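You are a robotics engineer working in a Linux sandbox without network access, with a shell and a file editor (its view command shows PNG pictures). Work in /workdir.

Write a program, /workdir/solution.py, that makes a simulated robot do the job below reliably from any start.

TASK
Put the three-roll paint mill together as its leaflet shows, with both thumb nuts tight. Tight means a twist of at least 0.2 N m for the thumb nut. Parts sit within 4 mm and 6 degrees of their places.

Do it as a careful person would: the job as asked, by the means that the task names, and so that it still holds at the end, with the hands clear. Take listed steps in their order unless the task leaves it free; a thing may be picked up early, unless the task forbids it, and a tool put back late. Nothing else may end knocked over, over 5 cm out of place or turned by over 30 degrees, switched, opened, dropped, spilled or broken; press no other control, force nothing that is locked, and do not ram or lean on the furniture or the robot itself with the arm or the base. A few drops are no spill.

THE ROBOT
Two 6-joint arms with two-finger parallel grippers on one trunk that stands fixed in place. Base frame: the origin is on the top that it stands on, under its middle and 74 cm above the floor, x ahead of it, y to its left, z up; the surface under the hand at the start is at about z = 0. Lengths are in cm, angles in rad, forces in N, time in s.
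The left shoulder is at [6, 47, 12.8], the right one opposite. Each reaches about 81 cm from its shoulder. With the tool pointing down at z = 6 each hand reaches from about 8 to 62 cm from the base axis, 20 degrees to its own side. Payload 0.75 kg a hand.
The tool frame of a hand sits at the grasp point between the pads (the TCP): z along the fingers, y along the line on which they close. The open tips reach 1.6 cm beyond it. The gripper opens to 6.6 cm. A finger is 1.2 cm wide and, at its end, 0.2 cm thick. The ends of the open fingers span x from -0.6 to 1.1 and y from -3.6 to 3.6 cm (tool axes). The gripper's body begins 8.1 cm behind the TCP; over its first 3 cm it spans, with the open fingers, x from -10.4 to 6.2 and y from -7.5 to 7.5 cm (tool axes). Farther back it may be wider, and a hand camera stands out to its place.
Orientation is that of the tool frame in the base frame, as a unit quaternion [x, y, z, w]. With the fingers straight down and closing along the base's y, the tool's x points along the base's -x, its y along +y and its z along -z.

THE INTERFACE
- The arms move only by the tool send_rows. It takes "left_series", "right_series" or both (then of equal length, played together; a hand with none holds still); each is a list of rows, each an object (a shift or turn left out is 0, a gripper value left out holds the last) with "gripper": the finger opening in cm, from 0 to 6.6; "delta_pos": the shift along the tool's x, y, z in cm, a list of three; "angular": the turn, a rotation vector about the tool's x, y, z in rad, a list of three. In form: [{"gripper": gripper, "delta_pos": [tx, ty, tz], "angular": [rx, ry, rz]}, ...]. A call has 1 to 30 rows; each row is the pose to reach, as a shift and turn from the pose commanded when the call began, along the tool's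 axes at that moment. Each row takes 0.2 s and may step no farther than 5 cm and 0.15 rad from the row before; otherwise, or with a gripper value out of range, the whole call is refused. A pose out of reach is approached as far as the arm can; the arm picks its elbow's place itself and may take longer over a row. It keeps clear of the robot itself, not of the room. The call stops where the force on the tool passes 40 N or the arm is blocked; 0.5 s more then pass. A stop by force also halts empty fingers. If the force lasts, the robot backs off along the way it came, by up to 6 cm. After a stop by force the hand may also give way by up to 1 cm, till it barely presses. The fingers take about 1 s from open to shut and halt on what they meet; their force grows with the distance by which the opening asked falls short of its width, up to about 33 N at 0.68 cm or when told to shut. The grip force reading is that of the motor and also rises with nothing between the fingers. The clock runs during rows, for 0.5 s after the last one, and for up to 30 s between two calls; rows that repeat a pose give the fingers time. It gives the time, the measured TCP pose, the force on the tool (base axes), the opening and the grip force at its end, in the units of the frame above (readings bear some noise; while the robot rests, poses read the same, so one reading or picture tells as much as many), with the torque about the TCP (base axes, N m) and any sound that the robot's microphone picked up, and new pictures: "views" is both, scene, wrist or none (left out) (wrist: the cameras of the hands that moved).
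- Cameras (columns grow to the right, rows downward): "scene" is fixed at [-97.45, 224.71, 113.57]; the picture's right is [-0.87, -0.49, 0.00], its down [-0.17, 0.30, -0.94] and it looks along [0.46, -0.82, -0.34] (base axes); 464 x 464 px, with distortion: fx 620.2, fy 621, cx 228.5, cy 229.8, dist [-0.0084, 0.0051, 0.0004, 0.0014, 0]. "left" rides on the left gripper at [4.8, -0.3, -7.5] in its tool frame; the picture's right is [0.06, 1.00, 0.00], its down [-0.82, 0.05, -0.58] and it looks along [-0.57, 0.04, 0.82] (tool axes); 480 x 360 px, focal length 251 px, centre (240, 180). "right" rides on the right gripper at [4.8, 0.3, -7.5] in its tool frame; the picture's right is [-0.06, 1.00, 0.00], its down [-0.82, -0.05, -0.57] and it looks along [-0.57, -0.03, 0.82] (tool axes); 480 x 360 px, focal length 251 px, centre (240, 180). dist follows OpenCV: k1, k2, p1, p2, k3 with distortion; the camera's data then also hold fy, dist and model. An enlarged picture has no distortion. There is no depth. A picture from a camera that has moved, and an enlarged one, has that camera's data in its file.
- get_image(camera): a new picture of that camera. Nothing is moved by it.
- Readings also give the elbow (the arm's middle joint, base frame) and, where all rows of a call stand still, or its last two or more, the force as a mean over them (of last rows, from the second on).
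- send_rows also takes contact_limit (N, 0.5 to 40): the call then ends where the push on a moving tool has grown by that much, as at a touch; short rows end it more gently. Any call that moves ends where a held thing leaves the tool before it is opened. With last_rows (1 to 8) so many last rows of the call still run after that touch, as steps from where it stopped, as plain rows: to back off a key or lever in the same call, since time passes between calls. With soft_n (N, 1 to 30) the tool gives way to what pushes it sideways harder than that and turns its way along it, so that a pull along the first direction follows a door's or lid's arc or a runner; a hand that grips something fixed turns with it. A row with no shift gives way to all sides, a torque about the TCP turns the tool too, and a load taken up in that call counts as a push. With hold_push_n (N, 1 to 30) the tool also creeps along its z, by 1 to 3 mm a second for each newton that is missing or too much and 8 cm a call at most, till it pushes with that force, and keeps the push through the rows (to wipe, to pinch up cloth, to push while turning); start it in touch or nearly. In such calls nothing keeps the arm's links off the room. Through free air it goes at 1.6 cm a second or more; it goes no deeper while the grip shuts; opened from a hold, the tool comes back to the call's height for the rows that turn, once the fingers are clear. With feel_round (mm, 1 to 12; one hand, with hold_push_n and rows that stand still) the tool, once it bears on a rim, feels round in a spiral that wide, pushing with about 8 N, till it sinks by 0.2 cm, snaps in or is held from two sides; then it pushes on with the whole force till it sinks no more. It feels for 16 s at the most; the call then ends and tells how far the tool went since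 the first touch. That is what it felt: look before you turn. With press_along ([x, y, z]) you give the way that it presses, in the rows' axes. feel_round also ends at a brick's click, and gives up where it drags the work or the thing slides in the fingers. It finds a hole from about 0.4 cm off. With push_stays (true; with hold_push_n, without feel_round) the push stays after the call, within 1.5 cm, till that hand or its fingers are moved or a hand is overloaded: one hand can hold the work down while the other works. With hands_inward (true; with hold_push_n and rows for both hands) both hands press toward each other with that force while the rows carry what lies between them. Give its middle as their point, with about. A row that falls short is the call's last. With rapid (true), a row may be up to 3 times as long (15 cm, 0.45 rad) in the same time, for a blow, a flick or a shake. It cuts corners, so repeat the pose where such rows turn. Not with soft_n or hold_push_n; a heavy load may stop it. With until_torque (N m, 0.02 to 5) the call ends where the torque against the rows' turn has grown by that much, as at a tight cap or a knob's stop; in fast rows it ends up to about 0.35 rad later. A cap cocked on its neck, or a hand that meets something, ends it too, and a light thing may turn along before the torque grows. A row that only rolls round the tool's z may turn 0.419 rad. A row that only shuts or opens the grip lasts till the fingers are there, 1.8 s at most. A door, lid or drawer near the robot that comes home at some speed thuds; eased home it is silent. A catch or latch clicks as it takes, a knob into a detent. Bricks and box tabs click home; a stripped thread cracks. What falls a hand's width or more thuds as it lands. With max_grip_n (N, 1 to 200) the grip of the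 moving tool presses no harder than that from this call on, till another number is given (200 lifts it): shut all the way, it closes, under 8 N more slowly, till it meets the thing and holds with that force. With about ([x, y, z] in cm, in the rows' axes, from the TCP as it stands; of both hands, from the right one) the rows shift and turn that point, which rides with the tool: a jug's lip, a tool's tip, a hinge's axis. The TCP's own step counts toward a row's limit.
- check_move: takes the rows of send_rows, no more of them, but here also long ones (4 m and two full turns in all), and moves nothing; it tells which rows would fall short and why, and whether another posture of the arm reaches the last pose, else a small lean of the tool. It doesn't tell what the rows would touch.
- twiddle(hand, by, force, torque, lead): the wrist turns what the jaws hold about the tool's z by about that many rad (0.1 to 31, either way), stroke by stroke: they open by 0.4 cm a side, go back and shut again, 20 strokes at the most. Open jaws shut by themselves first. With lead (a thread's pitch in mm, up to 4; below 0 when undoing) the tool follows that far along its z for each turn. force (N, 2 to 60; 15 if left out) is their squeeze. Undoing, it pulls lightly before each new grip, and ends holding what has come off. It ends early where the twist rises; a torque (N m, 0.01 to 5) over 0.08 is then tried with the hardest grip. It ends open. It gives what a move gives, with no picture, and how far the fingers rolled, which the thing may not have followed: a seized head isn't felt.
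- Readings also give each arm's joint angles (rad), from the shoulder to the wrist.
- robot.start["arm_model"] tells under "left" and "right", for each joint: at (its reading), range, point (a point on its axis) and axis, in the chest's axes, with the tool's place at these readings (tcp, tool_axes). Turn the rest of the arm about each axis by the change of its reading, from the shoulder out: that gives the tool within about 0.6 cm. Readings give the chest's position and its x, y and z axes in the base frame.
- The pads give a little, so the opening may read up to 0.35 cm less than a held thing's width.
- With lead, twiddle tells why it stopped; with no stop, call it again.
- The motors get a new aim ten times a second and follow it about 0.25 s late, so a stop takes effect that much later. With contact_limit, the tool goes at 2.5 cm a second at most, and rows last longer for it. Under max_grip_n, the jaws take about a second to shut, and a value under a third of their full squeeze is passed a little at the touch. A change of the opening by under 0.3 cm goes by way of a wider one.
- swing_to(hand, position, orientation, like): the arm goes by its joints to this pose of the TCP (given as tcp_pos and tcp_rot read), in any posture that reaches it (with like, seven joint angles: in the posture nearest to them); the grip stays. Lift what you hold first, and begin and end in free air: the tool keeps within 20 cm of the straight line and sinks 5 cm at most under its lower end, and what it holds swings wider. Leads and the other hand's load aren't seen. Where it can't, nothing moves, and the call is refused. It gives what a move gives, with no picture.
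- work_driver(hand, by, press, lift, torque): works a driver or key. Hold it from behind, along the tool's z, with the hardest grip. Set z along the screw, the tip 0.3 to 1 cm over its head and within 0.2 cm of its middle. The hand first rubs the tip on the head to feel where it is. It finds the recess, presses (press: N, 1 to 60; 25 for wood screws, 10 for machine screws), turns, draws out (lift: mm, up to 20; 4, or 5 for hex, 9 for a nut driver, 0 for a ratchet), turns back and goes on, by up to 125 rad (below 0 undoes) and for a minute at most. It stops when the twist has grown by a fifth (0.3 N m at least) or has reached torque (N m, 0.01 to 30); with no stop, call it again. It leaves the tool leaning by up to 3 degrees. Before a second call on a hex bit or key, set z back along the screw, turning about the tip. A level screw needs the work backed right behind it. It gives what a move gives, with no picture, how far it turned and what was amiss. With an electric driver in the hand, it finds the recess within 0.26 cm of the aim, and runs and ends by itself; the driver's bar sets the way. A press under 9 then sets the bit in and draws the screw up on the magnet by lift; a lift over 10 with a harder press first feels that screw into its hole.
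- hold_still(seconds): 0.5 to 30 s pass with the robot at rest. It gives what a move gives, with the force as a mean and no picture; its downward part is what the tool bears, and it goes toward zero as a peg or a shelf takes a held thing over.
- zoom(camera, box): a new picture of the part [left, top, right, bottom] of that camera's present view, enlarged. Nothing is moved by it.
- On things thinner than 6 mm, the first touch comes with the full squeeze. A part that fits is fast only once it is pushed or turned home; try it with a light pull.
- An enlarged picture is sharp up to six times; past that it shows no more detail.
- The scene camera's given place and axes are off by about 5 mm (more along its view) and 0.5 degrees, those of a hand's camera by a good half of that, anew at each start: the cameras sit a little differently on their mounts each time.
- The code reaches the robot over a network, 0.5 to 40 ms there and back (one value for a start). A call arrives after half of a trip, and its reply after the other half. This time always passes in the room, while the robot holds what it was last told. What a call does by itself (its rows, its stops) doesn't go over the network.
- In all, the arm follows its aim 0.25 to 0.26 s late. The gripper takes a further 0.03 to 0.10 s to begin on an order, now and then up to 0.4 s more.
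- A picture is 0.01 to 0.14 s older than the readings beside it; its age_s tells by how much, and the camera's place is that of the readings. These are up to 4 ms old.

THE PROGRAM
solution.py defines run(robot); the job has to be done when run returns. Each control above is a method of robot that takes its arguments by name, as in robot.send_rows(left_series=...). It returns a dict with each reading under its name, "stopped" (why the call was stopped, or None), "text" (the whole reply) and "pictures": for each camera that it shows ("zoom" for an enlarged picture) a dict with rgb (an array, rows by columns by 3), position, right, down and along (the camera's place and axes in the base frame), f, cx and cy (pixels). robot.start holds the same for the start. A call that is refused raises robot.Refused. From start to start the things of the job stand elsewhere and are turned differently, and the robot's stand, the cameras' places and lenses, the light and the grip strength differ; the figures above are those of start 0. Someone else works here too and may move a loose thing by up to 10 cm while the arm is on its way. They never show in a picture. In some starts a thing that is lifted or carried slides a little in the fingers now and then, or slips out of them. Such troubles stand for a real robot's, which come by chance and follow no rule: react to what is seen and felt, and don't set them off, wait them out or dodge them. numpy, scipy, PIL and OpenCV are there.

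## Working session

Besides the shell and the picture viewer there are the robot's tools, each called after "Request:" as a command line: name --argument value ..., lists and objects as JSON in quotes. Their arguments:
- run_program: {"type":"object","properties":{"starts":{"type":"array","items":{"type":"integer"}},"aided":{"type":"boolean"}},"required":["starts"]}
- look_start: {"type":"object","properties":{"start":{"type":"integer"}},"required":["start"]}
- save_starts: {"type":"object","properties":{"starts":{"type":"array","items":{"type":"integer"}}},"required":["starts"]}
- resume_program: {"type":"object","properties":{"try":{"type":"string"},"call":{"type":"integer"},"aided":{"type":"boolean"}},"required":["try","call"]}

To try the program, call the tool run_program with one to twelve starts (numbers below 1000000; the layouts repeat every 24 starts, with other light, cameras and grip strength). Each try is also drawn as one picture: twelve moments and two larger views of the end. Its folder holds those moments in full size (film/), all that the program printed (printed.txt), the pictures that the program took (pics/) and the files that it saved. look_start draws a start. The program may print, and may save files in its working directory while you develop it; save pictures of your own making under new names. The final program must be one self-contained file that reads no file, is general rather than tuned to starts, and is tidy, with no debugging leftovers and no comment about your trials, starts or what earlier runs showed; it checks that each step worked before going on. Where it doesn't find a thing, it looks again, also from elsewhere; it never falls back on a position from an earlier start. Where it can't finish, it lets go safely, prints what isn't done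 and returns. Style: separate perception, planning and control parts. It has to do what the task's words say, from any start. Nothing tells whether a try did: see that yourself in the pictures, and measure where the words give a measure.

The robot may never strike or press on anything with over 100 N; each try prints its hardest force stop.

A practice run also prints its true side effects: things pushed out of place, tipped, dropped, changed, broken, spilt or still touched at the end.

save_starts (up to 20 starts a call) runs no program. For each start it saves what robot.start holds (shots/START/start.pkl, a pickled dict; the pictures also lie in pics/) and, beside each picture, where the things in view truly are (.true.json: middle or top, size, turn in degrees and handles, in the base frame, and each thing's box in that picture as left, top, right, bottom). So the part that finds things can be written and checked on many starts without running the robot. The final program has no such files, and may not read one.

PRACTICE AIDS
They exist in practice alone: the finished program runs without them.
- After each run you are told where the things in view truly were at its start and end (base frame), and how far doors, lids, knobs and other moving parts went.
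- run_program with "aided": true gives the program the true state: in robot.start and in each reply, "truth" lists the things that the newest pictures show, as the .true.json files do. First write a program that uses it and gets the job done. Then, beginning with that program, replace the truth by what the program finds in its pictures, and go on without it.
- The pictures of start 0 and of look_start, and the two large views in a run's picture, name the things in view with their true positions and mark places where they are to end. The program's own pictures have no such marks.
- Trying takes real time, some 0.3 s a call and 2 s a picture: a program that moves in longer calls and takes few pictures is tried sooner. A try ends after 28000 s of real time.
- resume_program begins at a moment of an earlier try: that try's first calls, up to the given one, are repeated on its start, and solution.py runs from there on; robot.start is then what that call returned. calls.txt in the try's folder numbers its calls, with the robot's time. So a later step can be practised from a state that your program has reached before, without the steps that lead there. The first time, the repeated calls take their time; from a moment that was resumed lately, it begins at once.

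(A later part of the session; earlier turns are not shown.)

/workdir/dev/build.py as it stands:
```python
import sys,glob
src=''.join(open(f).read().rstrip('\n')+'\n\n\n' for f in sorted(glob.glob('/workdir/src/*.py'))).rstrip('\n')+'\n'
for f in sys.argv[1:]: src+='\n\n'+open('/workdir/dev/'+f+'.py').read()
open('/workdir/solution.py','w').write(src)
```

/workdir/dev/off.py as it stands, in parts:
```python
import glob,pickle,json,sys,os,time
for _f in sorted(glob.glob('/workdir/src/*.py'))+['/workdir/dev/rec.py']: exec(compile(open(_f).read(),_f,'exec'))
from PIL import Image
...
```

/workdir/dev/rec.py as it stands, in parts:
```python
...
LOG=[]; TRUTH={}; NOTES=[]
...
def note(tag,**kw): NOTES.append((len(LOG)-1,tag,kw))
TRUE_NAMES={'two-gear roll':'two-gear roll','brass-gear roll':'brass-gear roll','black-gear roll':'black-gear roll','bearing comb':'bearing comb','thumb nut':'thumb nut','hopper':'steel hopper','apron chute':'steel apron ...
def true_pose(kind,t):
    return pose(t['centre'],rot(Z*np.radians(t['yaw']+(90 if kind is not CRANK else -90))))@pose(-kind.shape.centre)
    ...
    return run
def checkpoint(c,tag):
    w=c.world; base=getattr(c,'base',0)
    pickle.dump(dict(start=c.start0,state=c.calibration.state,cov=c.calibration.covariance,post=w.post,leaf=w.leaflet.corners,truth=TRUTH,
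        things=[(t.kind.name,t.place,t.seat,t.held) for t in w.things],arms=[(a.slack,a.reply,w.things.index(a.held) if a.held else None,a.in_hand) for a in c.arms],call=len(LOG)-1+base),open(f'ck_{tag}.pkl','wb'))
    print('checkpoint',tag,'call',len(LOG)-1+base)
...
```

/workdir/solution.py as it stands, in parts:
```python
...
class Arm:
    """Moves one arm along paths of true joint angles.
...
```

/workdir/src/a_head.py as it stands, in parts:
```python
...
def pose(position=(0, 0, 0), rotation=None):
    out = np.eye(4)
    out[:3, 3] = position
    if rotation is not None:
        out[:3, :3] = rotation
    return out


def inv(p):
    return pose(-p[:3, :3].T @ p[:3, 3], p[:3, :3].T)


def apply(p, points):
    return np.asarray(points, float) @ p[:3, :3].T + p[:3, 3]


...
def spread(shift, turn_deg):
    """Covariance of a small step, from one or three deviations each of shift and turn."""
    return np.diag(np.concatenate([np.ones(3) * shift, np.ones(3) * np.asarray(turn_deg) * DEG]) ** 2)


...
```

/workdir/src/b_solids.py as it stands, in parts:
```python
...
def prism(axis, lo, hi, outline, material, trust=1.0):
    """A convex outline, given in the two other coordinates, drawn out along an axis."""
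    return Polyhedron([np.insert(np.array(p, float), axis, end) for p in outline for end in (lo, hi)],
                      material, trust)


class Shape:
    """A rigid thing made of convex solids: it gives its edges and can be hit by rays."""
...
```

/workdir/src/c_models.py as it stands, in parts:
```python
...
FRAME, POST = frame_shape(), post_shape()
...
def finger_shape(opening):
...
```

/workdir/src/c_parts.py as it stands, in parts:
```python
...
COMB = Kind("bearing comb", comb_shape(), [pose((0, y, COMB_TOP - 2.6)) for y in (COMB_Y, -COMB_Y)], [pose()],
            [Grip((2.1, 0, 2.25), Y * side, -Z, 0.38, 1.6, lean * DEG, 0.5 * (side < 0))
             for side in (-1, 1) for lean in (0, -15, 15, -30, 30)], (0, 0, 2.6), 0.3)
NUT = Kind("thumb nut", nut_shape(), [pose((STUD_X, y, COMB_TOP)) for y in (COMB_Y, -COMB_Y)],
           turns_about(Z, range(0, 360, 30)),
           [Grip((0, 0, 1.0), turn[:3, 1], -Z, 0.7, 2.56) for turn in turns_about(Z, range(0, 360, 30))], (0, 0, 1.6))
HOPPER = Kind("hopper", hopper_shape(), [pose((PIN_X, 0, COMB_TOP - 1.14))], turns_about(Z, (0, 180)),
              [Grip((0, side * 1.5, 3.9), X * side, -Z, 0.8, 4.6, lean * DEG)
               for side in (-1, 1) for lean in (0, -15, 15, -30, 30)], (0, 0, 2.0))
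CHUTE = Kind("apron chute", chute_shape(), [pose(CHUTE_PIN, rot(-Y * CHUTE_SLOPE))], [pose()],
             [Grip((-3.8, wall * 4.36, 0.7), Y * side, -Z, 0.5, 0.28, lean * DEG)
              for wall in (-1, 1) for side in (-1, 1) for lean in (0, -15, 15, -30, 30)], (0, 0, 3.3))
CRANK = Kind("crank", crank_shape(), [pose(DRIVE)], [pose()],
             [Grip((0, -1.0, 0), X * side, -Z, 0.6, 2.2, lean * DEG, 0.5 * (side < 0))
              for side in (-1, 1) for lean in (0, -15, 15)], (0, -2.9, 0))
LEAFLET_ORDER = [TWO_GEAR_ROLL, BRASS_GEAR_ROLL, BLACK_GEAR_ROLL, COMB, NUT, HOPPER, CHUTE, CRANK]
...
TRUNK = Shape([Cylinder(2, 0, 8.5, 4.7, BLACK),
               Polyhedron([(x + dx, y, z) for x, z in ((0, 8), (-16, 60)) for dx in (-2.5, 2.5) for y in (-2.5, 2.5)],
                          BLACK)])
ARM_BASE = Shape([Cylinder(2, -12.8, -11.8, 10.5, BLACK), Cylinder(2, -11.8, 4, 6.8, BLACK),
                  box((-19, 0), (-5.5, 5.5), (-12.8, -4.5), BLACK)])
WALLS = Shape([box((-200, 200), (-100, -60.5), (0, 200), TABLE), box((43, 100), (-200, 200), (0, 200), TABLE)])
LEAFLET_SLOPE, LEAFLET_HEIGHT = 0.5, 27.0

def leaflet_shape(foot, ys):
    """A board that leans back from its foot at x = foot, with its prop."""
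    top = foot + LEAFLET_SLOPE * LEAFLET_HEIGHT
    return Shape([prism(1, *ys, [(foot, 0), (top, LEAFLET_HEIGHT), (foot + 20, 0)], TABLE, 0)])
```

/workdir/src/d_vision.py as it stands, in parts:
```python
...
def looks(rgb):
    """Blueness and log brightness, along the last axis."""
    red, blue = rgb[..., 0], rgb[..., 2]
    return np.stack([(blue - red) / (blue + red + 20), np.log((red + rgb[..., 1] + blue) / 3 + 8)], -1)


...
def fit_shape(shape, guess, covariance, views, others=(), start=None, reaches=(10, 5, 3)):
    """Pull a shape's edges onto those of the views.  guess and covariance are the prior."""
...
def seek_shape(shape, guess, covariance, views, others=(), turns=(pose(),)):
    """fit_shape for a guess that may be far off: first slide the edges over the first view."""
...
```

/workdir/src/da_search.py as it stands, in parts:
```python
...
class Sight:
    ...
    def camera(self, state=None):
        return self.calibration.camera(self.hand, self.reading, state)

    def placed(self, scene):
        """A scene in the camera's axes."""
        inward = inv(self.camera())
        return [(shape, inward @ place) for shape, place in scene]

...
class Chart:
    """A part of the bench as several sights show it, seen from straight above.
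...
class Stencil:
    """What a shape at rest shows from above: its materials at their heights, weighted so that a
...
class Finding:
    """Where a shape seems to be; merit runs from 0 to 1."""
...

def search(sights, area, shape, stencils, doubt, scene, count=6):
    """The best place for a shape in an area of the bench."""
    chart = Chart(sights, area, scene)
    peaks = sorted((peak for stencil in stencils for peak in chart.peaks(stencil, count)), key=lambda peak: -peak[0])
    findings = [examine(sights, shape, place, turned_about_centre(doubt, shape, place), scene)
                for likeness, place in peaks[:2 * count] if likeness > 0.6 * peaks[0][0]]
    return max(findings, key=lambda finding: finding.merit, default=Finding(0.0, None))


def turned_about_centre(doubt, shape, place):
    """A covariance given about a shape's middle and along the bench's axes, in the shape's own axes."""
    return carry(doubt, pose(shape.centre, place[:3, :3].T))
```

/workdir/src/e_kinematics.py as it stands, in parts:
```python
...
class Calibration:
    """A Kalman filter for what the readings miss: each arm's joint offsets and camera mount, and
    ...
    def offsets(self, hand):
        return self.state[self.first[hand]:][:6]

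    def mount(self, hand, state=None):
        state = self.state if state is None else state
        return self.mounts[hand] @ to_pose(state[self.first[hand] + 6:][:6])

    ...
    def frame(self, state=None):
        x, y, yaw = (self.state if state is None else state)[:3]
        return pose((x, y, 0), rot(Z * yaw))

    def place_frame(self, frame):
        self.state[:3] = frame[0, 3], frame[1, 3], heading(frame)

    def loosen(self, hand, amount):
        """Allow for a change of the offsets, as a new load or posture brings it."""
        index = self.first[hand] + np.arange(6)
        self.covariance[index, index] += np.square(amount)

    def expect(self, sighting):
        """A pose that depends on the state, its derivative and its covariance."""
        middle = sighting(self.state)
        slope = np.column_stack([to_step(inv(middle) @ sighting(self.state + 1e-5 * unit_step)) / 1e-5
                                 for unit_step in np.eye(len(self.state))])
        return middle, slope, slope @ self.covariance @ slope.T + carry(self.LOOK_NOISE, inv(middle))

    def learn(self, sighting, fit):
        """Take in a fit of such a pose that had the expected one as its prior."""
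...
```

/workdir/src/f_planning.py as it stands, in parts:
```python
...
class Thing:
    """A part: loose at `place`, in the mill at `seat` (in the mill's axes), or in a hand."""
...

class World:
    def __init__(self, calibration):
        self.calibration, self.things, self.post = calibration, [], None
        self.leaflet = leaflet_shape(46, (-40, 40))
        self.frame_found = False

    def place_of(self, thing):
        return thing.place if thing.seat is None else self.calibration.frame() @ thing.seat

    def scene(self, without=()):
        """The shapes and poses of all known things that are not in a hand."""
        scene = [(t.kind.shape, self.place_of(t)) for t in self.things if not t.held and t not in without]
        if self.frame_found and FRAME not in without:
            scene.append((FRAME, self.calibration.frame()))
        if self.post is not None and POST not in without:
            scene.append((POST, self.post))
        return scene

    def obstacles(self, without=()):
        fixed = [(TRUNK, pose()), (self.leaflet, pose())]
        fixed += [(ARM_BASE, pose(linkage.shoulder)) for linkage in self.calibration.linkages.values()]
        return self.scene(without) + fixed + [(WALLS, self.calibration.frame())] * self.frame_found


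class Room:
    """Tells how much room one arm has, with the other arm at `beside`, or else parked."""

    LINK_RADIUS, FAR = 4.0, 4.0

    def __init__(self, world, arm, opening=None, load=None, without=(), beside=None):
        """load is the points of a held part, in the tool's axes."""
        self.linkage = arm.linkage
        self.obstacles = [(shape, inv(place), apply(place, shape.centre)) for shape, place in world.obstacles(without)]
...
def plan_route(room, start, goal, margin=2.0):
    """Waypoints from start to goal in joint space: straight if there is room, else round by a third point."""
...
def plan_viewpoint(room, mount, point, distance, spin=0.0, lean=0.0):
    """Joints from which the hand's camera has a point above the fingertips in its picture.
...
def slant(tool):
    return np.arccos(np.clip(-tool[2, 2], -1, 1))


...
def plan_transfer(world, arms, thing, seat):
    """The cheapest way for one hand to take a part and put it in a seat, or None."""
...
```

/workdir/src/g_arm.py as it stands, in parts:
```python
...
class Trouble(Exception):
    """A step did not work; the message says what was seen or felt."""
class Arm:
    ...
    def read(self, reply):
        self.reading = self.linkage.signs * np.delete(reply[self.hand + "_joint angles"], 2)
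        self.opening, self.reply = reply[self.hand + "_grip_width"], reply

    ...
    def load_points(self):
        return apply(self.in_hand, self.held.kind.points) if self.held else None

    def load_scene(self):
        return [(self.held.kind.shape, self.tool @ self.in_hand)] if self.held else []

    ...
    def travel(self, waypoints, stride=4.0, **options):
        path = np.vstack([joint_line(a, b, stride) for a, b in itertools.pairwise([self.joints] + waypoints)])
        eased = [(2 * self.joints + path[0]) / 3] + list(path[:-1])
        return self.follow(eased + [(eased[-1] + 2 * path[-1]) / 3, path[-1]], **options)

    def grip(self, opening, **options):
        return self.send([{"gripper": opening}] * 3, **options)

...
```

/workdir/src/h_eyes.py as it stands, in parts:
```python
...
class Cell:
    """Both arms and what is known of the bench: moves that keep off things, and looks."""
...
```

View /tmp/m0.png

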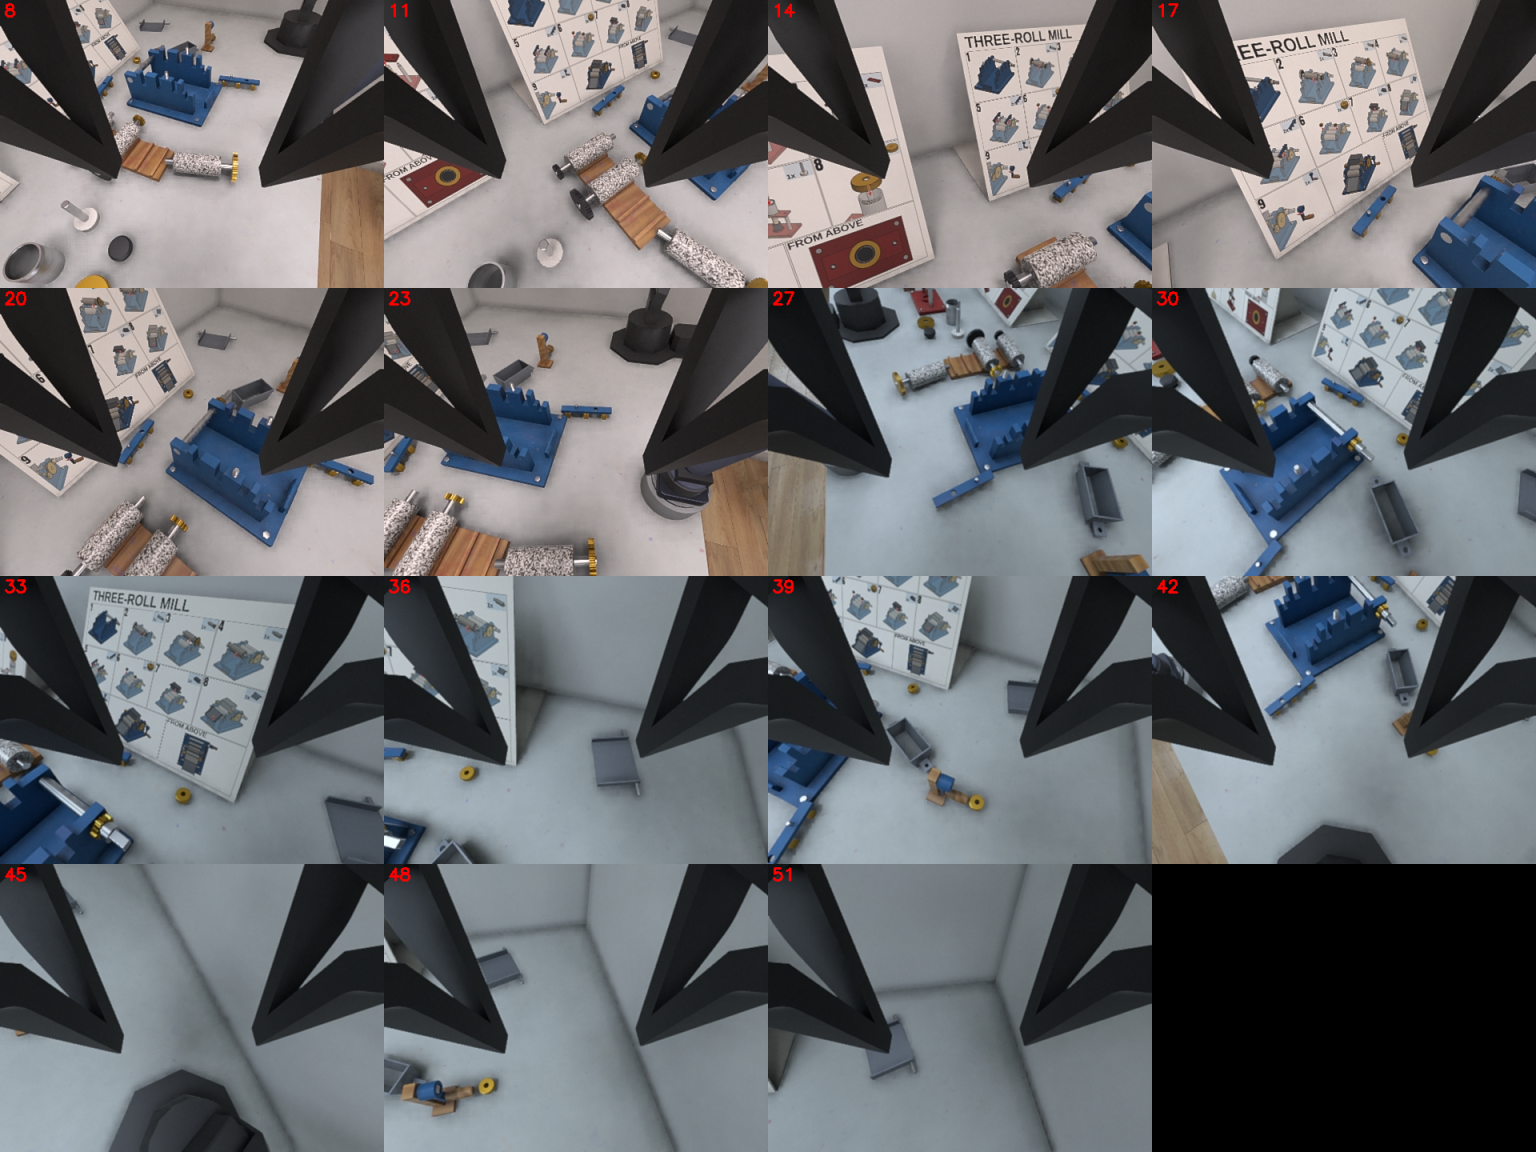

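```bash
cd /workdir; ls -lt /tmp/*.py | head -30; for n in 018 019; do echo == $n; awk '/^def boot/{f=1} f' runs/${n}_start0/solution.py | awk '/^@recorded|^def stroke|^def turn|^def screw/{g=1} g'; done; tail -25 runs/019_start0/printed.txt; tail -32 runs/018_start0/printed.txt
```

```text
-rw-r--r-- 1 agent agent  127 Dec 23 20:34 /tmp/v1.py
-rw-r--r-- 1 agent agent 2176 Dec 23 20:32 /tmp/t3.py
-rw-r--r-- 1 agent agent  592 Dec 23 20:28 /tmp/t2.py
-rw-r--r-- 1 agent agent  996 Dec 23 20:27 /tmp/t1.py
-rw-r--r-- 1 agent agent  491 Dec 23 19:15 /tmp/v3.py
-rw-r--r-- 1 agent agent 1077 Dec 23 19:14 /tmp/v2.py
-rw-r--r-- 1 agent agent  802 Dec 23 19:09 /tmp/b.py
-rw-r--r-- 1 agent agent 2633 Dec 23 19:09 /tmp/a.py
== 018
@recorded
def run(robot):
    c=restore(robot,'016_start0/ck_nut2.pkl'); arm=c.right; th=arm.held
    print(arm.linkage.low,arm.linkage.high,arm.joints)
    seat=c.calibration.frame()@NUT.seats[1]
    def at(q6,z):
        t=pose(seat[:3,3]+Z*z,DOWN)@pose((-FINGER_MIDDLE,0,-FINGERTIP)); q=arm.linkage.solve(t)
        return arm.linkage.solve(pose(seat[:3,3]+Z*z,rot(Z*(q[5]-q6))@DOWN)@pose((-FINGER_MIDDLE,0,-FINGERTIP)))
    def st(tag):
        t=last_truth(NUT,seat[:3,3]); tip=apply(arm.tool,(FINGER_MIDDLE,0,FINGERTIP))-seat[:3,3]
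        print(tag,'t',arm.reply['time'],'q6 %.2f'%arm.joints[5],'w',arm.opening,'tip',tip,'F',arm.reply['right_wrist_force'],'T',arm.reply['right_wrist_torque'][2],t and (t['centre'][2],t['yaw']),arm.reply['stopped'] or '')
    def sweep(a,b,z,**kw): return arm.follow([at(q,z) for q in np.linspace(a,b,2+int(abs(b-a)/0.12))[1:]],**kw)
    z=(apply(arm.tool,(FINGER_MIDDLE,0,FINGERTIP))-seat[:3,3])[2]; st('start')
    sweep(arm.joints[5],2.62,z-0.3,pressing=True); arm.look(); st('first')
    arm.follow([at(2.62,z+0.6)],pressing=True); arm.look(); st('pull')
    arm.follow([at(2.62,z)],pressing=True)
    for k in range(11):
        arm.grip(3.8); sweep(arm.joints[5],-2.62,0.7); arm.grip(0); st('  shut')
        s=sweep(-2.62,2.62,0.65,until_torque=0.3); arm.look(); st('stroke')
        if s: break
    checkpoint(c,'nut3')
    say(arm.reply)
    arm.read(robot.hold_still(seconds=1)); st('still')
== 019
@recorded
def run(robot):
    c=restore(robot,'018_start0/ck_nut3.pkl'); arm=c.right; th=arm.held
    for k in range(22):
        arm.send([{'angular':[0,0,0.04]}]*3); r=arm.reply; arm.look(); t=last_truth(NUT,arm.tool[:3,3])
        print(k,'q6 %.3f'%arm.joints[5],arm.opening,r['right_wrist_torque'],r['right_gripper_force'],t['yaw'],r['stopped'] or '',[ (k,v) for k,v in r.items() if 'sound' in k or 'heard' in k])
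0 q6 1.978 2.3 [0.18, -0.17, 0.45] 32.8 15.0  []
1 q6 2.013 2.3 [-0.01, -0.18, 0.5] 33.0 14.0  []
2 q6 2.059 2.34 [0.06, -0.24, 0.43] 32.8 14.0  []
3 q6 2.097 2.38 [-0.09, 0.2, 0.45] 32.8 14.0  []
4 q6 2.139 2.38 [0.02, -0.06, 0.42] 32.4 13.0  []
5 q6 2.179 2.38 [0.07, -0.15, 0.41] 33.0 13.0  []
6 q6 2.214 2.41 [-0.12, -0.16, 0.43] 32.9 13.0  []
7 q6 2.254 2.41 [-0.18, 0.1, 0.47] 33.5 13.0  []
8 q6 2.306 2.38 [-0.27, 0.05, 0.15] 32.8 13.0  []
9 q6 2.341 2.38 [-0.17, 0.06, 0.22] 33.2 13.0  []
10 q6 2.378 2.34 [-0.08, -0.07, 0.16] 32.7 13.0  []
11 q6 2.425 2.3 [-0.1, 0.08, 0.26] 33.3 13.0  []
12 q6 2.458 2.27 [-0.02, 0.01, 0.32] 33.3 13.0  []
13 q6 2.500 2.23 [0.08, -0.03, 0.33] 32.9 13.0  []
14 q6 2.542 2.23 [-0.08, 0.18, 0.29] 33.3 12.0  []
15 q6 2.582 2.23 [0.05, 0.06, 0.44] 33.2 12.0  []
16 q6 2.619 2.23 [0.17, -0.03, 0.47] 33.1 12.0  []
17 q6 2.657 2.23 [0.14, 0.03, 0.48] 33.0 12.0  []
18 q6 2.694 2.23 [0.19, 0.02, 0.44] 33.5 12.0  []
19 q6 2.734 2.2 [-0.27, 0.26, 0.64] 33.2 11.0  []
20 q6 2.778 2.12 [-0.17, 0.23, 0.43] 33.1 11.0  []
21 q6 2.828 2.05 [0.08, 0.12, 0.09] 33.3 11.0  []
cpu 0
[-3.05 -1.82  0.03 -3.05 -1.83 -3.05] [3.05 1.22 3.11 3.05 2.2  3.05] [ 0.97  0.3   1.5   0.    1.29 -0.07]
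start t 343.8 q6 -0.07 w 2.27 tip [-0.05 -0.21  1.05] F [-0.1, -2.5, 14.5] T 0.07 (12.1, 38.0) 
first t 349.7 q6 2.62 w 2.27 tip [0.08 0.23 0.91] F [6.8, 8.7, 1.1] T 0.03 (12.0, -116.0) 
pull t 350.7 q6 2.62 w 2.27 tip [0.04 0.16 1.  ] F [-0.3, 0.7, -17.8] T 0.04 (12.0, -117.0) 
  shut t 364.7 q6 -2.61 w 2.41 tip [ 0.08 -0.01  0.79] F [3.5, 5.3, 0.2] T 0.05 (12.0, -116.0) 
stroke t 375.4 q6 2.62 w 2.41 tip [0.01 0.04 0.68] F [6.9, 7.7, 0.2] T 0.08 (11.9, -59.0) 
  shut t 388.7 q6 -2.61 w 2.41 tip [0.02 0.01 0.62] F [4.3, 7.7, 0.3] T -0.02 (11.9, -57.0) 
stroke t 399.4 q6 2.62 w 2.27 tip [0.02 0.07 0.56] F [7.1, 10.4, -0.4] T 0.07 (11.8, 18.0) 
  shut t 412.8 q6 -2.61 w 2.41 tip [-0.01  0.02  0.6 ] F [3.2, 6.8, 0.5] T -0.04 (11.8, 18.0) 
stroke t 423.4 q6 2.62 w 2.38 tip [0.01 0.01 0.53] F [6.4, 8.9, -0.3] T 0.07 (11.7, 76.0) 
  shut t 436.7 q6 -2.62 w 2.45 tip [0.13 0.05 0.65] F [3.4, 8.7, -0.3] T 0.02 (11.7, 77.0) 
stroke t 448.1 q6 2.63 w 2.41 tip [0.06 0.1  0.66] F [6.9, 10.2, 0.2] T 0.08 (11.6, 140.0) 
  shut t 461.5 q6 -2.61 w 2.27 tip [ 0.04 -0.04  0.68] F [2.3, 6.5, -0.1] T 0.01 (11.6, 139.0) 
stroke t 472.1 q6 2.62 w 2.27 tip [ 0.   -0.04  0.53] F [6.5, 9.0, 0.5] T 0.08 (11.5, -162.0) 
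  shut t 485.2 q6 -2.61 w 2.45 tip [-0.01 -0.03  0.71] F [1.5, 5.8, 0.9] T -0.06 (11.5, -161.0) 
stroke t 496.1 q6 2.62 w 2.41 tip [-0.01 -0.05  0.54] F [5.0, 8.8, 0.3] T 0.07 (11.4, -103.0) 
  shut t 509.3 q6 -2.61 w 2.41 tip [0.2  0.04 0.54] F [3.2, 10.4, -0.2] T -0.05 (11.4, -100.0) 
stroke t 518.6 q6 1.96 w 2.3 tip [ 0.15 -0.18  0.52] F [-0.5, -2.4, 0.7] T -0.03 (11.3, 15.0) stopped in row 20 (right hand): the torque grew by the amount asked; the commanded pose is now the measured one
checkpoint nut3 call 341
   >> stopped in row 20 (right hand): the torque grew by the amount asked; the commanded pose is now the measured one | stopped in row 20 (right hand): the torque grew by the amount asked; the commanded pose is now the measured one
still t 520.1 q6 1.96 w 2.3 tip [ 0.15 -0.18  0.52] F [-0.1, -0.7, -0.7] T 0.08 (11.3, 15.0) 
cpu 1
```

```bash
cd /workdir; cat /tmp/a.py; ls shots/0 shots/0/pics; python3 -c "
import json;d=json.load(open('shots/0/pics/000_scene.true.json'));print(type(d), d if isinstance(d,dict) and len(str(d))<600 else str(d)[:900])"
```

```text
for f in ('src/a_head.py',): exec(open('/workdir/'+f).read())
import pickle,sys
from scipy.optimize import least_squares
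D=pickle.load(open('dev/kin0.pkl','rb'))
np.set_printoptions(suppress=True,linewidth=200)
def fk(q,side,sh,full=False):
    s=np.array([side,1,1,side,1,side])*q
    R0=rot(Z*s[0]); R1=R0@rot(Y*s[1]); e=sh+R1@np.array([5.955,0,30.0]); R2=R1@rot(Y*s[2]); w=e+R2@(30.0*Z)
    R3=R2@rot(Z*s[3]); R4=R3@rot(Y*s[4]); R5=R4@rot(Z*s[5]); T=pose(w+R5@(19.97*Z),R5)
    if full: return T,[sh,sh,e,w,w,w],[side*Z,R0[:,1],R1[:,1],side*R2[:,2],R3[:,1],side*R4[:,2]]
    return T
def torques(q,side,sh):
    T,pts,ax=fk(q,side,sh,True)
    ms=[(0.8,sh+0.6*(pts[2]-sh),1),(0.7,(pts[2]+pts[3])/2,2),(0.9,apply(T,[HX,0,-11.5]),5)]
    return np.array([sum(m*np.cross(c-pts[j],-Z)@ax[j]*0.0981 for m,c,k in ms if k>=j) for j in range(6)])
HX=-0.5
for st in (0,8):
  for hand,side in (('right',1),('left',-1)):
    S=[v for (s,t),v in D.items() if s==st and t.startswith(hand)]
    m=S[0]['model']; sh=np.array(S[0]['chest'][0])+np.array(S[0]['chest'][1]).T@np.array(m['point'][1])
    Q=[np.delete(v["q"],2) for v in S]; Q=[least_squares(lambda q:to_step(inv(fk(q,side,sh))@v["tcp"])*[1,1,1,30,30,30],q).x for q,v in zip(Q,S)]
    e=np.array([to_step(inv(fk(q,side,sh))@v['tcp']) for q,v in zip(Q,S)]); print(st,hand,'fk-vs-read',np.abs(e).max(0).round(3))
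    M=pose(); ms=np.mean([to_step(inv(inv(S[0]['tcp'])@S[0]['C'])@inv(v['tcp'])@v['C']) for v in S],0); M=inv(S[0]['tcp'])@S[0]['C']@to_pose(ms)
    TQ=[torques(q,side,sh) for q in Q]
    for name,sc,sb in (('offsets',1e-6,1e-6),('+compl',0.02,1e-6)):
        def res(x,show=False):
            r=[]
            for q,t,v in zip(Q,TQ,S):
                dq=x[:6]+x[6:12]*t+x[21:27]*np.tanh(t/0.03)
                C=fk(q+dq,side,sh)@M@to_pose(x[12:18]); W=pose([33+x[18],-4+x[19],0],rot(Z*x[20]))
                d=to_step(W@inv(v['place'])@inv(C)); d=to_step(inv(C)@W@inv(v['place']))
                r.append(np.r_[d[:3]/0.05,d[3:]/(0.15*DEG)])
            if show: return np.array(r)
            return np.r_[np.ravel(r),x[:6]/0.03,x[6:12]/sc,x[12:15]/0.3,x[15:18]/0.006,x[18:20]/2,x[20]/0.01,x[21:27]/sb]
        x=least_squares(res,np.zeros(27),loss="soft_l1",f_scale=2).x; r=res(x,True); print("   per-shot mm",np.linalg.norm(r[:,:3],axis=1).round(0).astype(int)/2)
        print(' ',name,'rms mm',(r[:,:3].std()*0.5).round(2),'deg',(r[:,3:].std()*0.15).round(2),'off',np.degrees(x[:6]).round(2),'c',np.degrees(x[6:12]).round(2),'b',np.degrees(x[21:27]).round(2),'cam',x[12:15].round(2),np.degrees(x[15:18]).round(2),'W',x[18:20].round(2),np.degrees(x[20]).round(2))
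shots/0:
pics
start.pkl

shots/0/pics:
000_left.json
000_left.png
000_left.true.json
000_right.json
000_right.png
000_right.true.json
000_scene.json
000_scene.png
000_scene.true.json
<class 'dict'> {'time_s': 0.0, 'things': [{'name': 'two-gear roll', 'centre': [34.9, 17.5, 3.4], 'size': [15.4, 5.3, 5.3], 'yaw': -90.0, 'tilt': 0, 'foot_top_z': [0.8, 6.0], 'box': [177, 273, 204, 295]}, {'name': 'brass-gear roll', 'centre': [16.3, 6.5, 2.3], 'size': [14.3, 5.3, 5.3], 'yaw': -59.0, 'tilt': 8, 'foot_top_z': [-1.1, 5.6], 'box': [235, 271, 247, 293]}, {'name': 'black-gear roll', 'centre': [20.3, 23.2, 2.0], 'size': [14.3, 4.0, 4.0], 'yaw': -116.0, 'tilt': 0, 'foot_top_z': [0.0, 4.0], 'box': [199, 292, 229, 305]}, {'name': 'bearing comb', 'centre': [14.8, -24.5, 1.9], 'size': [1.6, 11.2, 3.8], 'yaw': -96.0, 'tilt': 0, 'foot_top_z': [0.0, 3.8], 'box': [265, 257, 283, 266]}, {'name': 'bearing comb', 'centre': [46.4, -25.5, 1.9], 'size': [1.6, 11.2, 3.8], 'yaw': -5.0, 'tilt': 0, 'foot_top_z': [0.0, 3.8]}, {'name': 'steel hopper', 'centre': [33.6, -22.6, 2.0], 'size': [13.0, 4.6, 4.0], 'yaw': 
```

```bash
cd /workdir; cat > dev/plan_all.py <<'E'
exec(open('/workdir/dev/off.py').read())
class R0:
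    def __init__(s,st): s.start=st
def truths(S):
    T={}
    for c in ('scene','left','right'):
        for t in json.load(open(f'/workdir/shots/{S}/pics/000_{c}.true.json'))['things']:
            L=T.setdefault(t['name'],[])
            if not any(np.linalg.norm(np.array(t['centre'])-o['centre'])<0.5 for o in L): L.append(t)
    return T
for S in map(int,sys.argv[1:]):
    st=pickle.load(open(f'/workdir/shots/{S}/start.pkl','rb')); c=Cell(R0(st)); T=truths(S); w=c.world
    fy=T['roll mill crank'][0]['centre'][1]+30
    c.calibration.place_frame(pose((33.4,fy,0))); w.frame_found=True
    L=min(T['leaflet'],key=lambda t:t['centre'][1]); w.leaflet=leaflet_shape(L['centre'][0]-9.7,(L['centre'][1]-21,L['centre'][1]+21))
    for k in LEAFLET_ORDER:
        for t in T.get(TRUE_NAMES[k.name],[]):
            w.things.append(Thing(k,true_pose(k,t)))
            if k is CRANK: w.post=w.things[-1].place
    out=[]; t0=time.time()
    for k in LEAFLET_ORDER:
        for seat in k.seats:
            ths=[t for t in w.things if t.kind is k and t.seat is None]
            if not ths: out.append('?'); continue
            trs=[(plan_transfer(w,c.arms,th,seat),th) for th in ths]; trs=[x for x in trs if x[0]] or trs
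            tr,th=trs[0]
            if tr is None: out.append('NONE:%s%s'%(k.name,th.place[:2,3].round())); th.seat=seat; continue
            out.append('%s%d/%d%s%s'%(tr.arm.hand[0],np.degrees(slant(th.place@tr.grip.tool)),np.degrees(slant(tr.seat@tr.grip.tool)),'s%.1f'%tr.short if tr.short else '','' if tr.opening-tr.grip.width>1.9 else '!%.1f'%(tr.opening-tr.grip.width))); th.seat=tr.seat
    print(S,fy,' '.join(out),'%.0fs'%(time.time()-t0))
E
python3 dev/plan_all.py $(seq 0 19)
```

```text
0 -4.0 l0/14 r0/0s1.6 l0/29s0.3 r14/14 r0/0 NONE:thumb nut[50. -3.] r0/0 r0/0 r0/29 r0/0 2s
1 -4.0 l0/14 l14/14s1.8 l0/29s0.3 r14/14 r0/0 l0/0 r0/0 r0/0 r0/29 r0/0 2s
2 -14.0 r0/0 NONE:brass-gear roll[51. 13.] r0/29s0.2 r0/0 r0/0 r0/0 r0/0 r0/0!1.4 r0/29 r0/0 1s
3 -4.0 l0/14 r0/0s1.6 NONE:black-gear roll[32. -5.] r14/14 r0/0 l0/0 r0/0 r0/0 r0/29 r0/0 2s
4 -9.0 l14/21 r0/14s1.0 NONE:black-gear roll[53.  6.] r0/0 r0/0 r0/0 r0/0 NONE:hopper[ 47. -10.] r0/29 r0/0 1s
5 -4.0 l0/14 r0/0s1.6 l0/29s0.3 r14/14 r0/0 NONE:thumb nut[ 28. -24.] r0/0 r0/0 r0/29 r0/0 2s
6 -4.0 l0/14 l14/14s1.8 l0/29s0.3 l0/0 r0/0 NONE:thumb nut[ 40. -27.] r0/0 r0/0 r0/29 r0/0 2s
7 -4.0 l0/14 r14/0s1.6 l0/29s0.3 r14/14 r14/14 l0/0 r0/0 r0/0 r0/29 r0/0 2s
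8 -4.0 l0/14 r14/0s1.6 l0/29s0.3 r14/14 r0/0 NONE:thumb nut[ 44. -47.] r0/0 r14/14!0.9 r0/29 r0/0 2s
9 -4.0 l0/14 r0/0s1.6!0.9 l0/29s0.3 r14/14 r0/0 l0/0 r0/0 r0/0 r0/29 r0/0 2s
10 -4.0 l0/14 l14/14s1.8 NONE:black-gear roll[35. -2.] r14/14 r0/0 NONE:thumb nut[ 50. -30.] r0/0 r0/0!1.4 r0/29 r0/0 3sTraceback (most recent call last):
  File "/workdir/dev/plan_all.py", line 15, in <module>
    L=min(T['leaflet'],key=lambda t:t['centre'][1]); w.leaflet=leaflet_shape(L['centre'][0]-9.7,(L['centre'][1]-21,L['centre'][1]+21))
          ~^^^^^^^^^^^
KeyError: 'leaflet'
```

```bash
cd /workdir; python3 - <<'E'
import re
p='src/c_parts.py'; s=open(p).read()
i=s.index('LEAFLET_SLOPE, LEAFLET_HEIGHT')
s=s[:i]+'''
# The leaflet leans back from its foot, which runs along y, and stands on a flap.
BOARD = Shape([prism(1, -21, 21, [(0, 0), (13.3, 26.5), (13.6, 26.5), (0.3, 0)], PAPER)])
LEAFLET = Shape([prism(1, -21, 21, [(0, 0), (13.3, 26.5), (19.3, 0)], PAPER)])
CRANK_ON_POST = Shape(CRANK.shape.solids + POST.solids)
'''
open(p,'w').write(s)

p='src/da_search.py'; s=open(p).read()
i=s.index('def search(')
j=s.index('def turned_about_centre')
s=s[:i]+'''class Pattern:
    """How to look for a shape: the ways in which it may rest, and how far it may be from these."""

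    def __init__(self, shape, doubt, *stencils):
        self.shape, self.doubt = shape, doubt
        self.stencils = [Stencil(shape, **options) for options in stencils or [{}]]

    def examine(self, sights, place, scene):
        return examine(sights, self.shape, place, turned_about_centre(self.doubt, self.shape, place), scene)

    def search(self, sights, area, scene, count=6):
        """The best place for the shape in an area of the bench."""
        chart = Chart(sights, area, scene)
        peaks = sorted((peak for s in self.stencils for peak in chart.peaks(s, count)), key=lambda peak: -peak[0])
        findings = [self.examine(sights, place, scene) for likeness, place in peaks[:2 * count]
                    if likeness > 0.6 * peaks[0][0]]
        return max(findings, key=lambda finding: finding.merit, default=Finding(0.0, None))


'''+s[j:]+'''

ON_BENCH = spread((0.5, 0.5, 0.15), (1, 1, 5))
FRAME_PATTERN = Pattern(FRAME, spread(1.0, 5))
BOARD_PATTERN = Pattern(BOARD, spread((1, 1, 0.3), (0.5, 1, 3)), {"yaws": range(-16, 17, 2)})
PATTERNS = {CRANK: Pattern(CRANK_ON_POST, ON_BENCH),
            **{kind: Pattern(kind.shape, spread(0.5, 5), {"lift": -0.3}, {"lift": 0.8}) for kind in LEAFLET_ORDER[:3]},
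            **{kind: Pattern(kind.shape, ON_BENCH) for kind in (CHUTE, HOPPER, COMB)},
            NUT: Pattern(NUT.shape, ON_BENCH, {"yaws": [0]})}
'''
open(p,'w').write(s)

p='src/f_planning.py'; s=open(p).read()
i=s.index('class World:'); j=s.index('class Room:')
s=s[:i]+'''class World:
    """What is known of the bench."""

    def __init__(self, calibration):
        self.calibration, self.things = calibration, []
        self.frame_found, self.post, self.leaflet, self.clutter = False, None, None, None
        self.robot = [(TRUNK, pose())] + [(ARM_BASE, pose(k.shoulder)) for k in calibration.linkages.values()]

    def place_of(self, thing):
        return thing.place if thing.seat is None else self.calibration.frame() @ thing.seat

    def loose(self, kind=None):
        return [t for t in self.things if t.seat is None and not t.held and kind in (None, t.kind)]

    def scene(self, without=()):
        """The shapes and poses of all known things that are not in a hand."""
        scene = [(t.kind.shape, self.place_of(t)) for t in self.things if not t.held and t not in without]
        fixed = [(FRAME, self.calibration.frame() if self.frame_found else None), (POST, self.post), (LEAFLET, self.leaflet)]
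        return scene + [(shape, place) for shape, place in fixed if place is not None and shape not in without] + self.robot

    def obstacles(self, without=()):
        """The scene and the walls.  Till the leaflet is found, all of the bench's rear is avoided."""
        rear = [(LEAFLET, pose((46, y, 0))) for y in (-21, 21)] if self.leaflet is None else []
        return self.scene(without) + rear + [(WALLS, self.calibration.frame())] * self.frame_found


'''+s[j:]
open(p,'w').write(s)
E
cat > src/h_eyes.py <<'E'
# ======================================================================================
# Control: looking
# ======================================================================================

BENCH = ((0, 72), (-66, 42))


class Cell:
    """Both arms and what is known of the bench: moves that keep off things, and looks."""

    def __init__(self, robot):
        self.calibration = Calibration(robot.start, ("left", "right"))
        self.world = World(self.calibration)
        self.left, self.right = self.arms = [Arm(robot, hand, self.calibration) for hand in ("left", "right")]
        self.left.other, self.right.other = self.right, self.left

    def room(self, arm, without=()):
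        return Room(self.world, arm, load=arm.load_points(), without=without, beside=arm.other.joints)

    def go(self, arm, joints):
        route = plan_route(self.room(arm), arm.joints, joints)
        if route is None:
            raise Trouble("there is no free way for the %s arm" % arm.hand)
        stopped = arm.travel(route, 3.0 if arm.held else 4.5)
        if stopped:
            raise Trouble("the %s arm was stopped on its way: %s" % (arm.hand, stopped))

    def park(self, arm):
        if np.abs(arm.parking - arm.joints).max() > 0.15:
            self.go(arm, arm.parking)

    def visit(self, arm, point, distance, spin=0.0, lean=0.0):
        """Bring an arm's camera to look at a point.  Returns whether it can."""
        self.park(arm.other)
        joints = plan_viewpoint(self.room(arm), self.calibration.mount(arm.hand), np.array(point), distance, spin, lean)
        if joints is not None:
            self.go(arm, joints)
        return joints is not None

    def nearest_arm(self, point):
        return min(self.arms, key=lambda arm: np.linalg.norm(arm.linkage.shoulder - point))

    def fit_fingers(self, arm):
        """Learn where the camera sits on its hand from the fingertips in its picture."""
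        fingers = finger_shape(round(arm.opening, 1))
        sight = arm.look(apply(arm.tool, fingers.corners[fingers.corners[:, 2] > 0]), masked=False)

        def sighting(state):
            return inv(self.calibration.mount(arm.hand, state))

        guess, _, doubt = self.calibration.expect(sighting)
        fit = fit_shape(fingers, guess, doubt, sight.views, reaches=(14, 8, 4))
        if fit.score > 0.4:
            self.calibration.learn(sighting, fit)

    def fit_frame(self, arm, sight, least=0.45, seen_at=None):
        """Learn the arm's errors from a sight of the frame.  Returns whether the frame was seen."""
        def sighting(state):
            return inv(sight.camera(state)) @ self.calibration.frame(state)

        self.calibration.loosen(arm.hand, Calibration.DRIFT)
        guess, _, doubt = self.calibration.expect(sighting)
        others = sight.placed(self.world.scene([FRAME]) + arm.load_scene())
        if seen_at is None:
            fit = seek_shape(FRAME, guess, doubt, sight.views, others)
        else:
            fit = fit_shape(FRAME, guess, doubt, sight.views, others, inv(sight.camera()) @ seen_at)
        if fit.score > least and fit.count > 40:
            self.calibration.learn(sighting, fit)
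            return True
        return False

    def find_frame(self, arm):
        """Look for the frame, first in the middle of the bench."""
        for y, x, spin in itertools.product((-5, -20, 10), (32, 20), (0, 1.2)):
            point = apply(self.calibration.frame(), (0, 0, 0)) if self.world.frame_found else (x, y, 0)
            if self.visit(arm, point, 36, spin):
                sight = arm.look()
                finding = FRAME_PATTERN.search([sight], ((10, 56), (-35, 25)), self.world.robot)
                if finding.merit > 0.3:
                    if not self.world.frame_found:
                        self.calibration.place_frame(finding.place)
                    if self.fit_frame(arm, sight, seen_at=finding.place):
                        self.world.frame_found = True
                        return
        raise Trouble("the %s camera does not find the frame" % arm.hand)

    def calibrate(self, arm):
        """Look at the frame from several postures.  Returns the sights."""
        self.fit_fingers(arm)
        self.find_frame(arm)
        sights = []
        for spin, lean in ((0, 0), (1.6, 0.3), (-1.6, 0.3), (0.4, 0.55), (-0.8, -0.3), (2.4, 0), (0, 0.3)):
            if len(sights) < 5 and self.visit(arm, apply(self.calibration.frame(), (0, 0, 5)), 27, spin, lean):
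                sight = arm.look()
                if self.fit_frame(arm, sight):
                    sights.append(sight)
        if len(sights) < 3:
            raise Trouble("the %s camera does not make out the frame" % arm.hand)
        return sights

    def scan(self, spin=0.0):
        """Sights of the whole bench."""
        sights = []
        for row, y in enumerate((29, 10, -9, -28, -45)):
            for x in (-18, 2, 22)[::1 - 2 * (row % 2)]:
                point = apply(self.calibration.frame(), (x, y, 0))
                arm = self.nearest_arm(point)
                if self.visit(arm, point, 38, spin):
                    sights.append(arm.look())
        return sights
E
cat > dev/x3.py <<'E'
_look=Arm.look
def look(self,*a,**k):
    s=_look(self,*a,**k); s.call=len(LOG)-len(s.views); return s
Arm.look=look
@recorded
def run(robot):
    c=Cell(robot); S=[]
    for arm in c.arms[::-1]:
        S+=c.calibrate(arm); print(arm.hand,np.degrees(c.calibration.offsets(arm.hand)),c.calibration.state[:3],len(LOG))
    S+=c.scan()
    note('cal',state=c.calibration.state,cov=c.calibration.covariance,truth=TRUTH,sights=[(s.call,s.hand,s.reading) for s in S]); print(len(S),LOG[-1][2]['time'])
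E
python3 - <<'E'
p='/workdir/dev/rec.py'; s=open(p).read()
i=s.index('def checkpoint('); s=s[:i]
open(p,'w').write(s)
E
python3 dev/build.py rec x3; python3 -c "import time;t=time.time();import solution;print(time.time()-t)"
```

```text
0.5486218929290771
```

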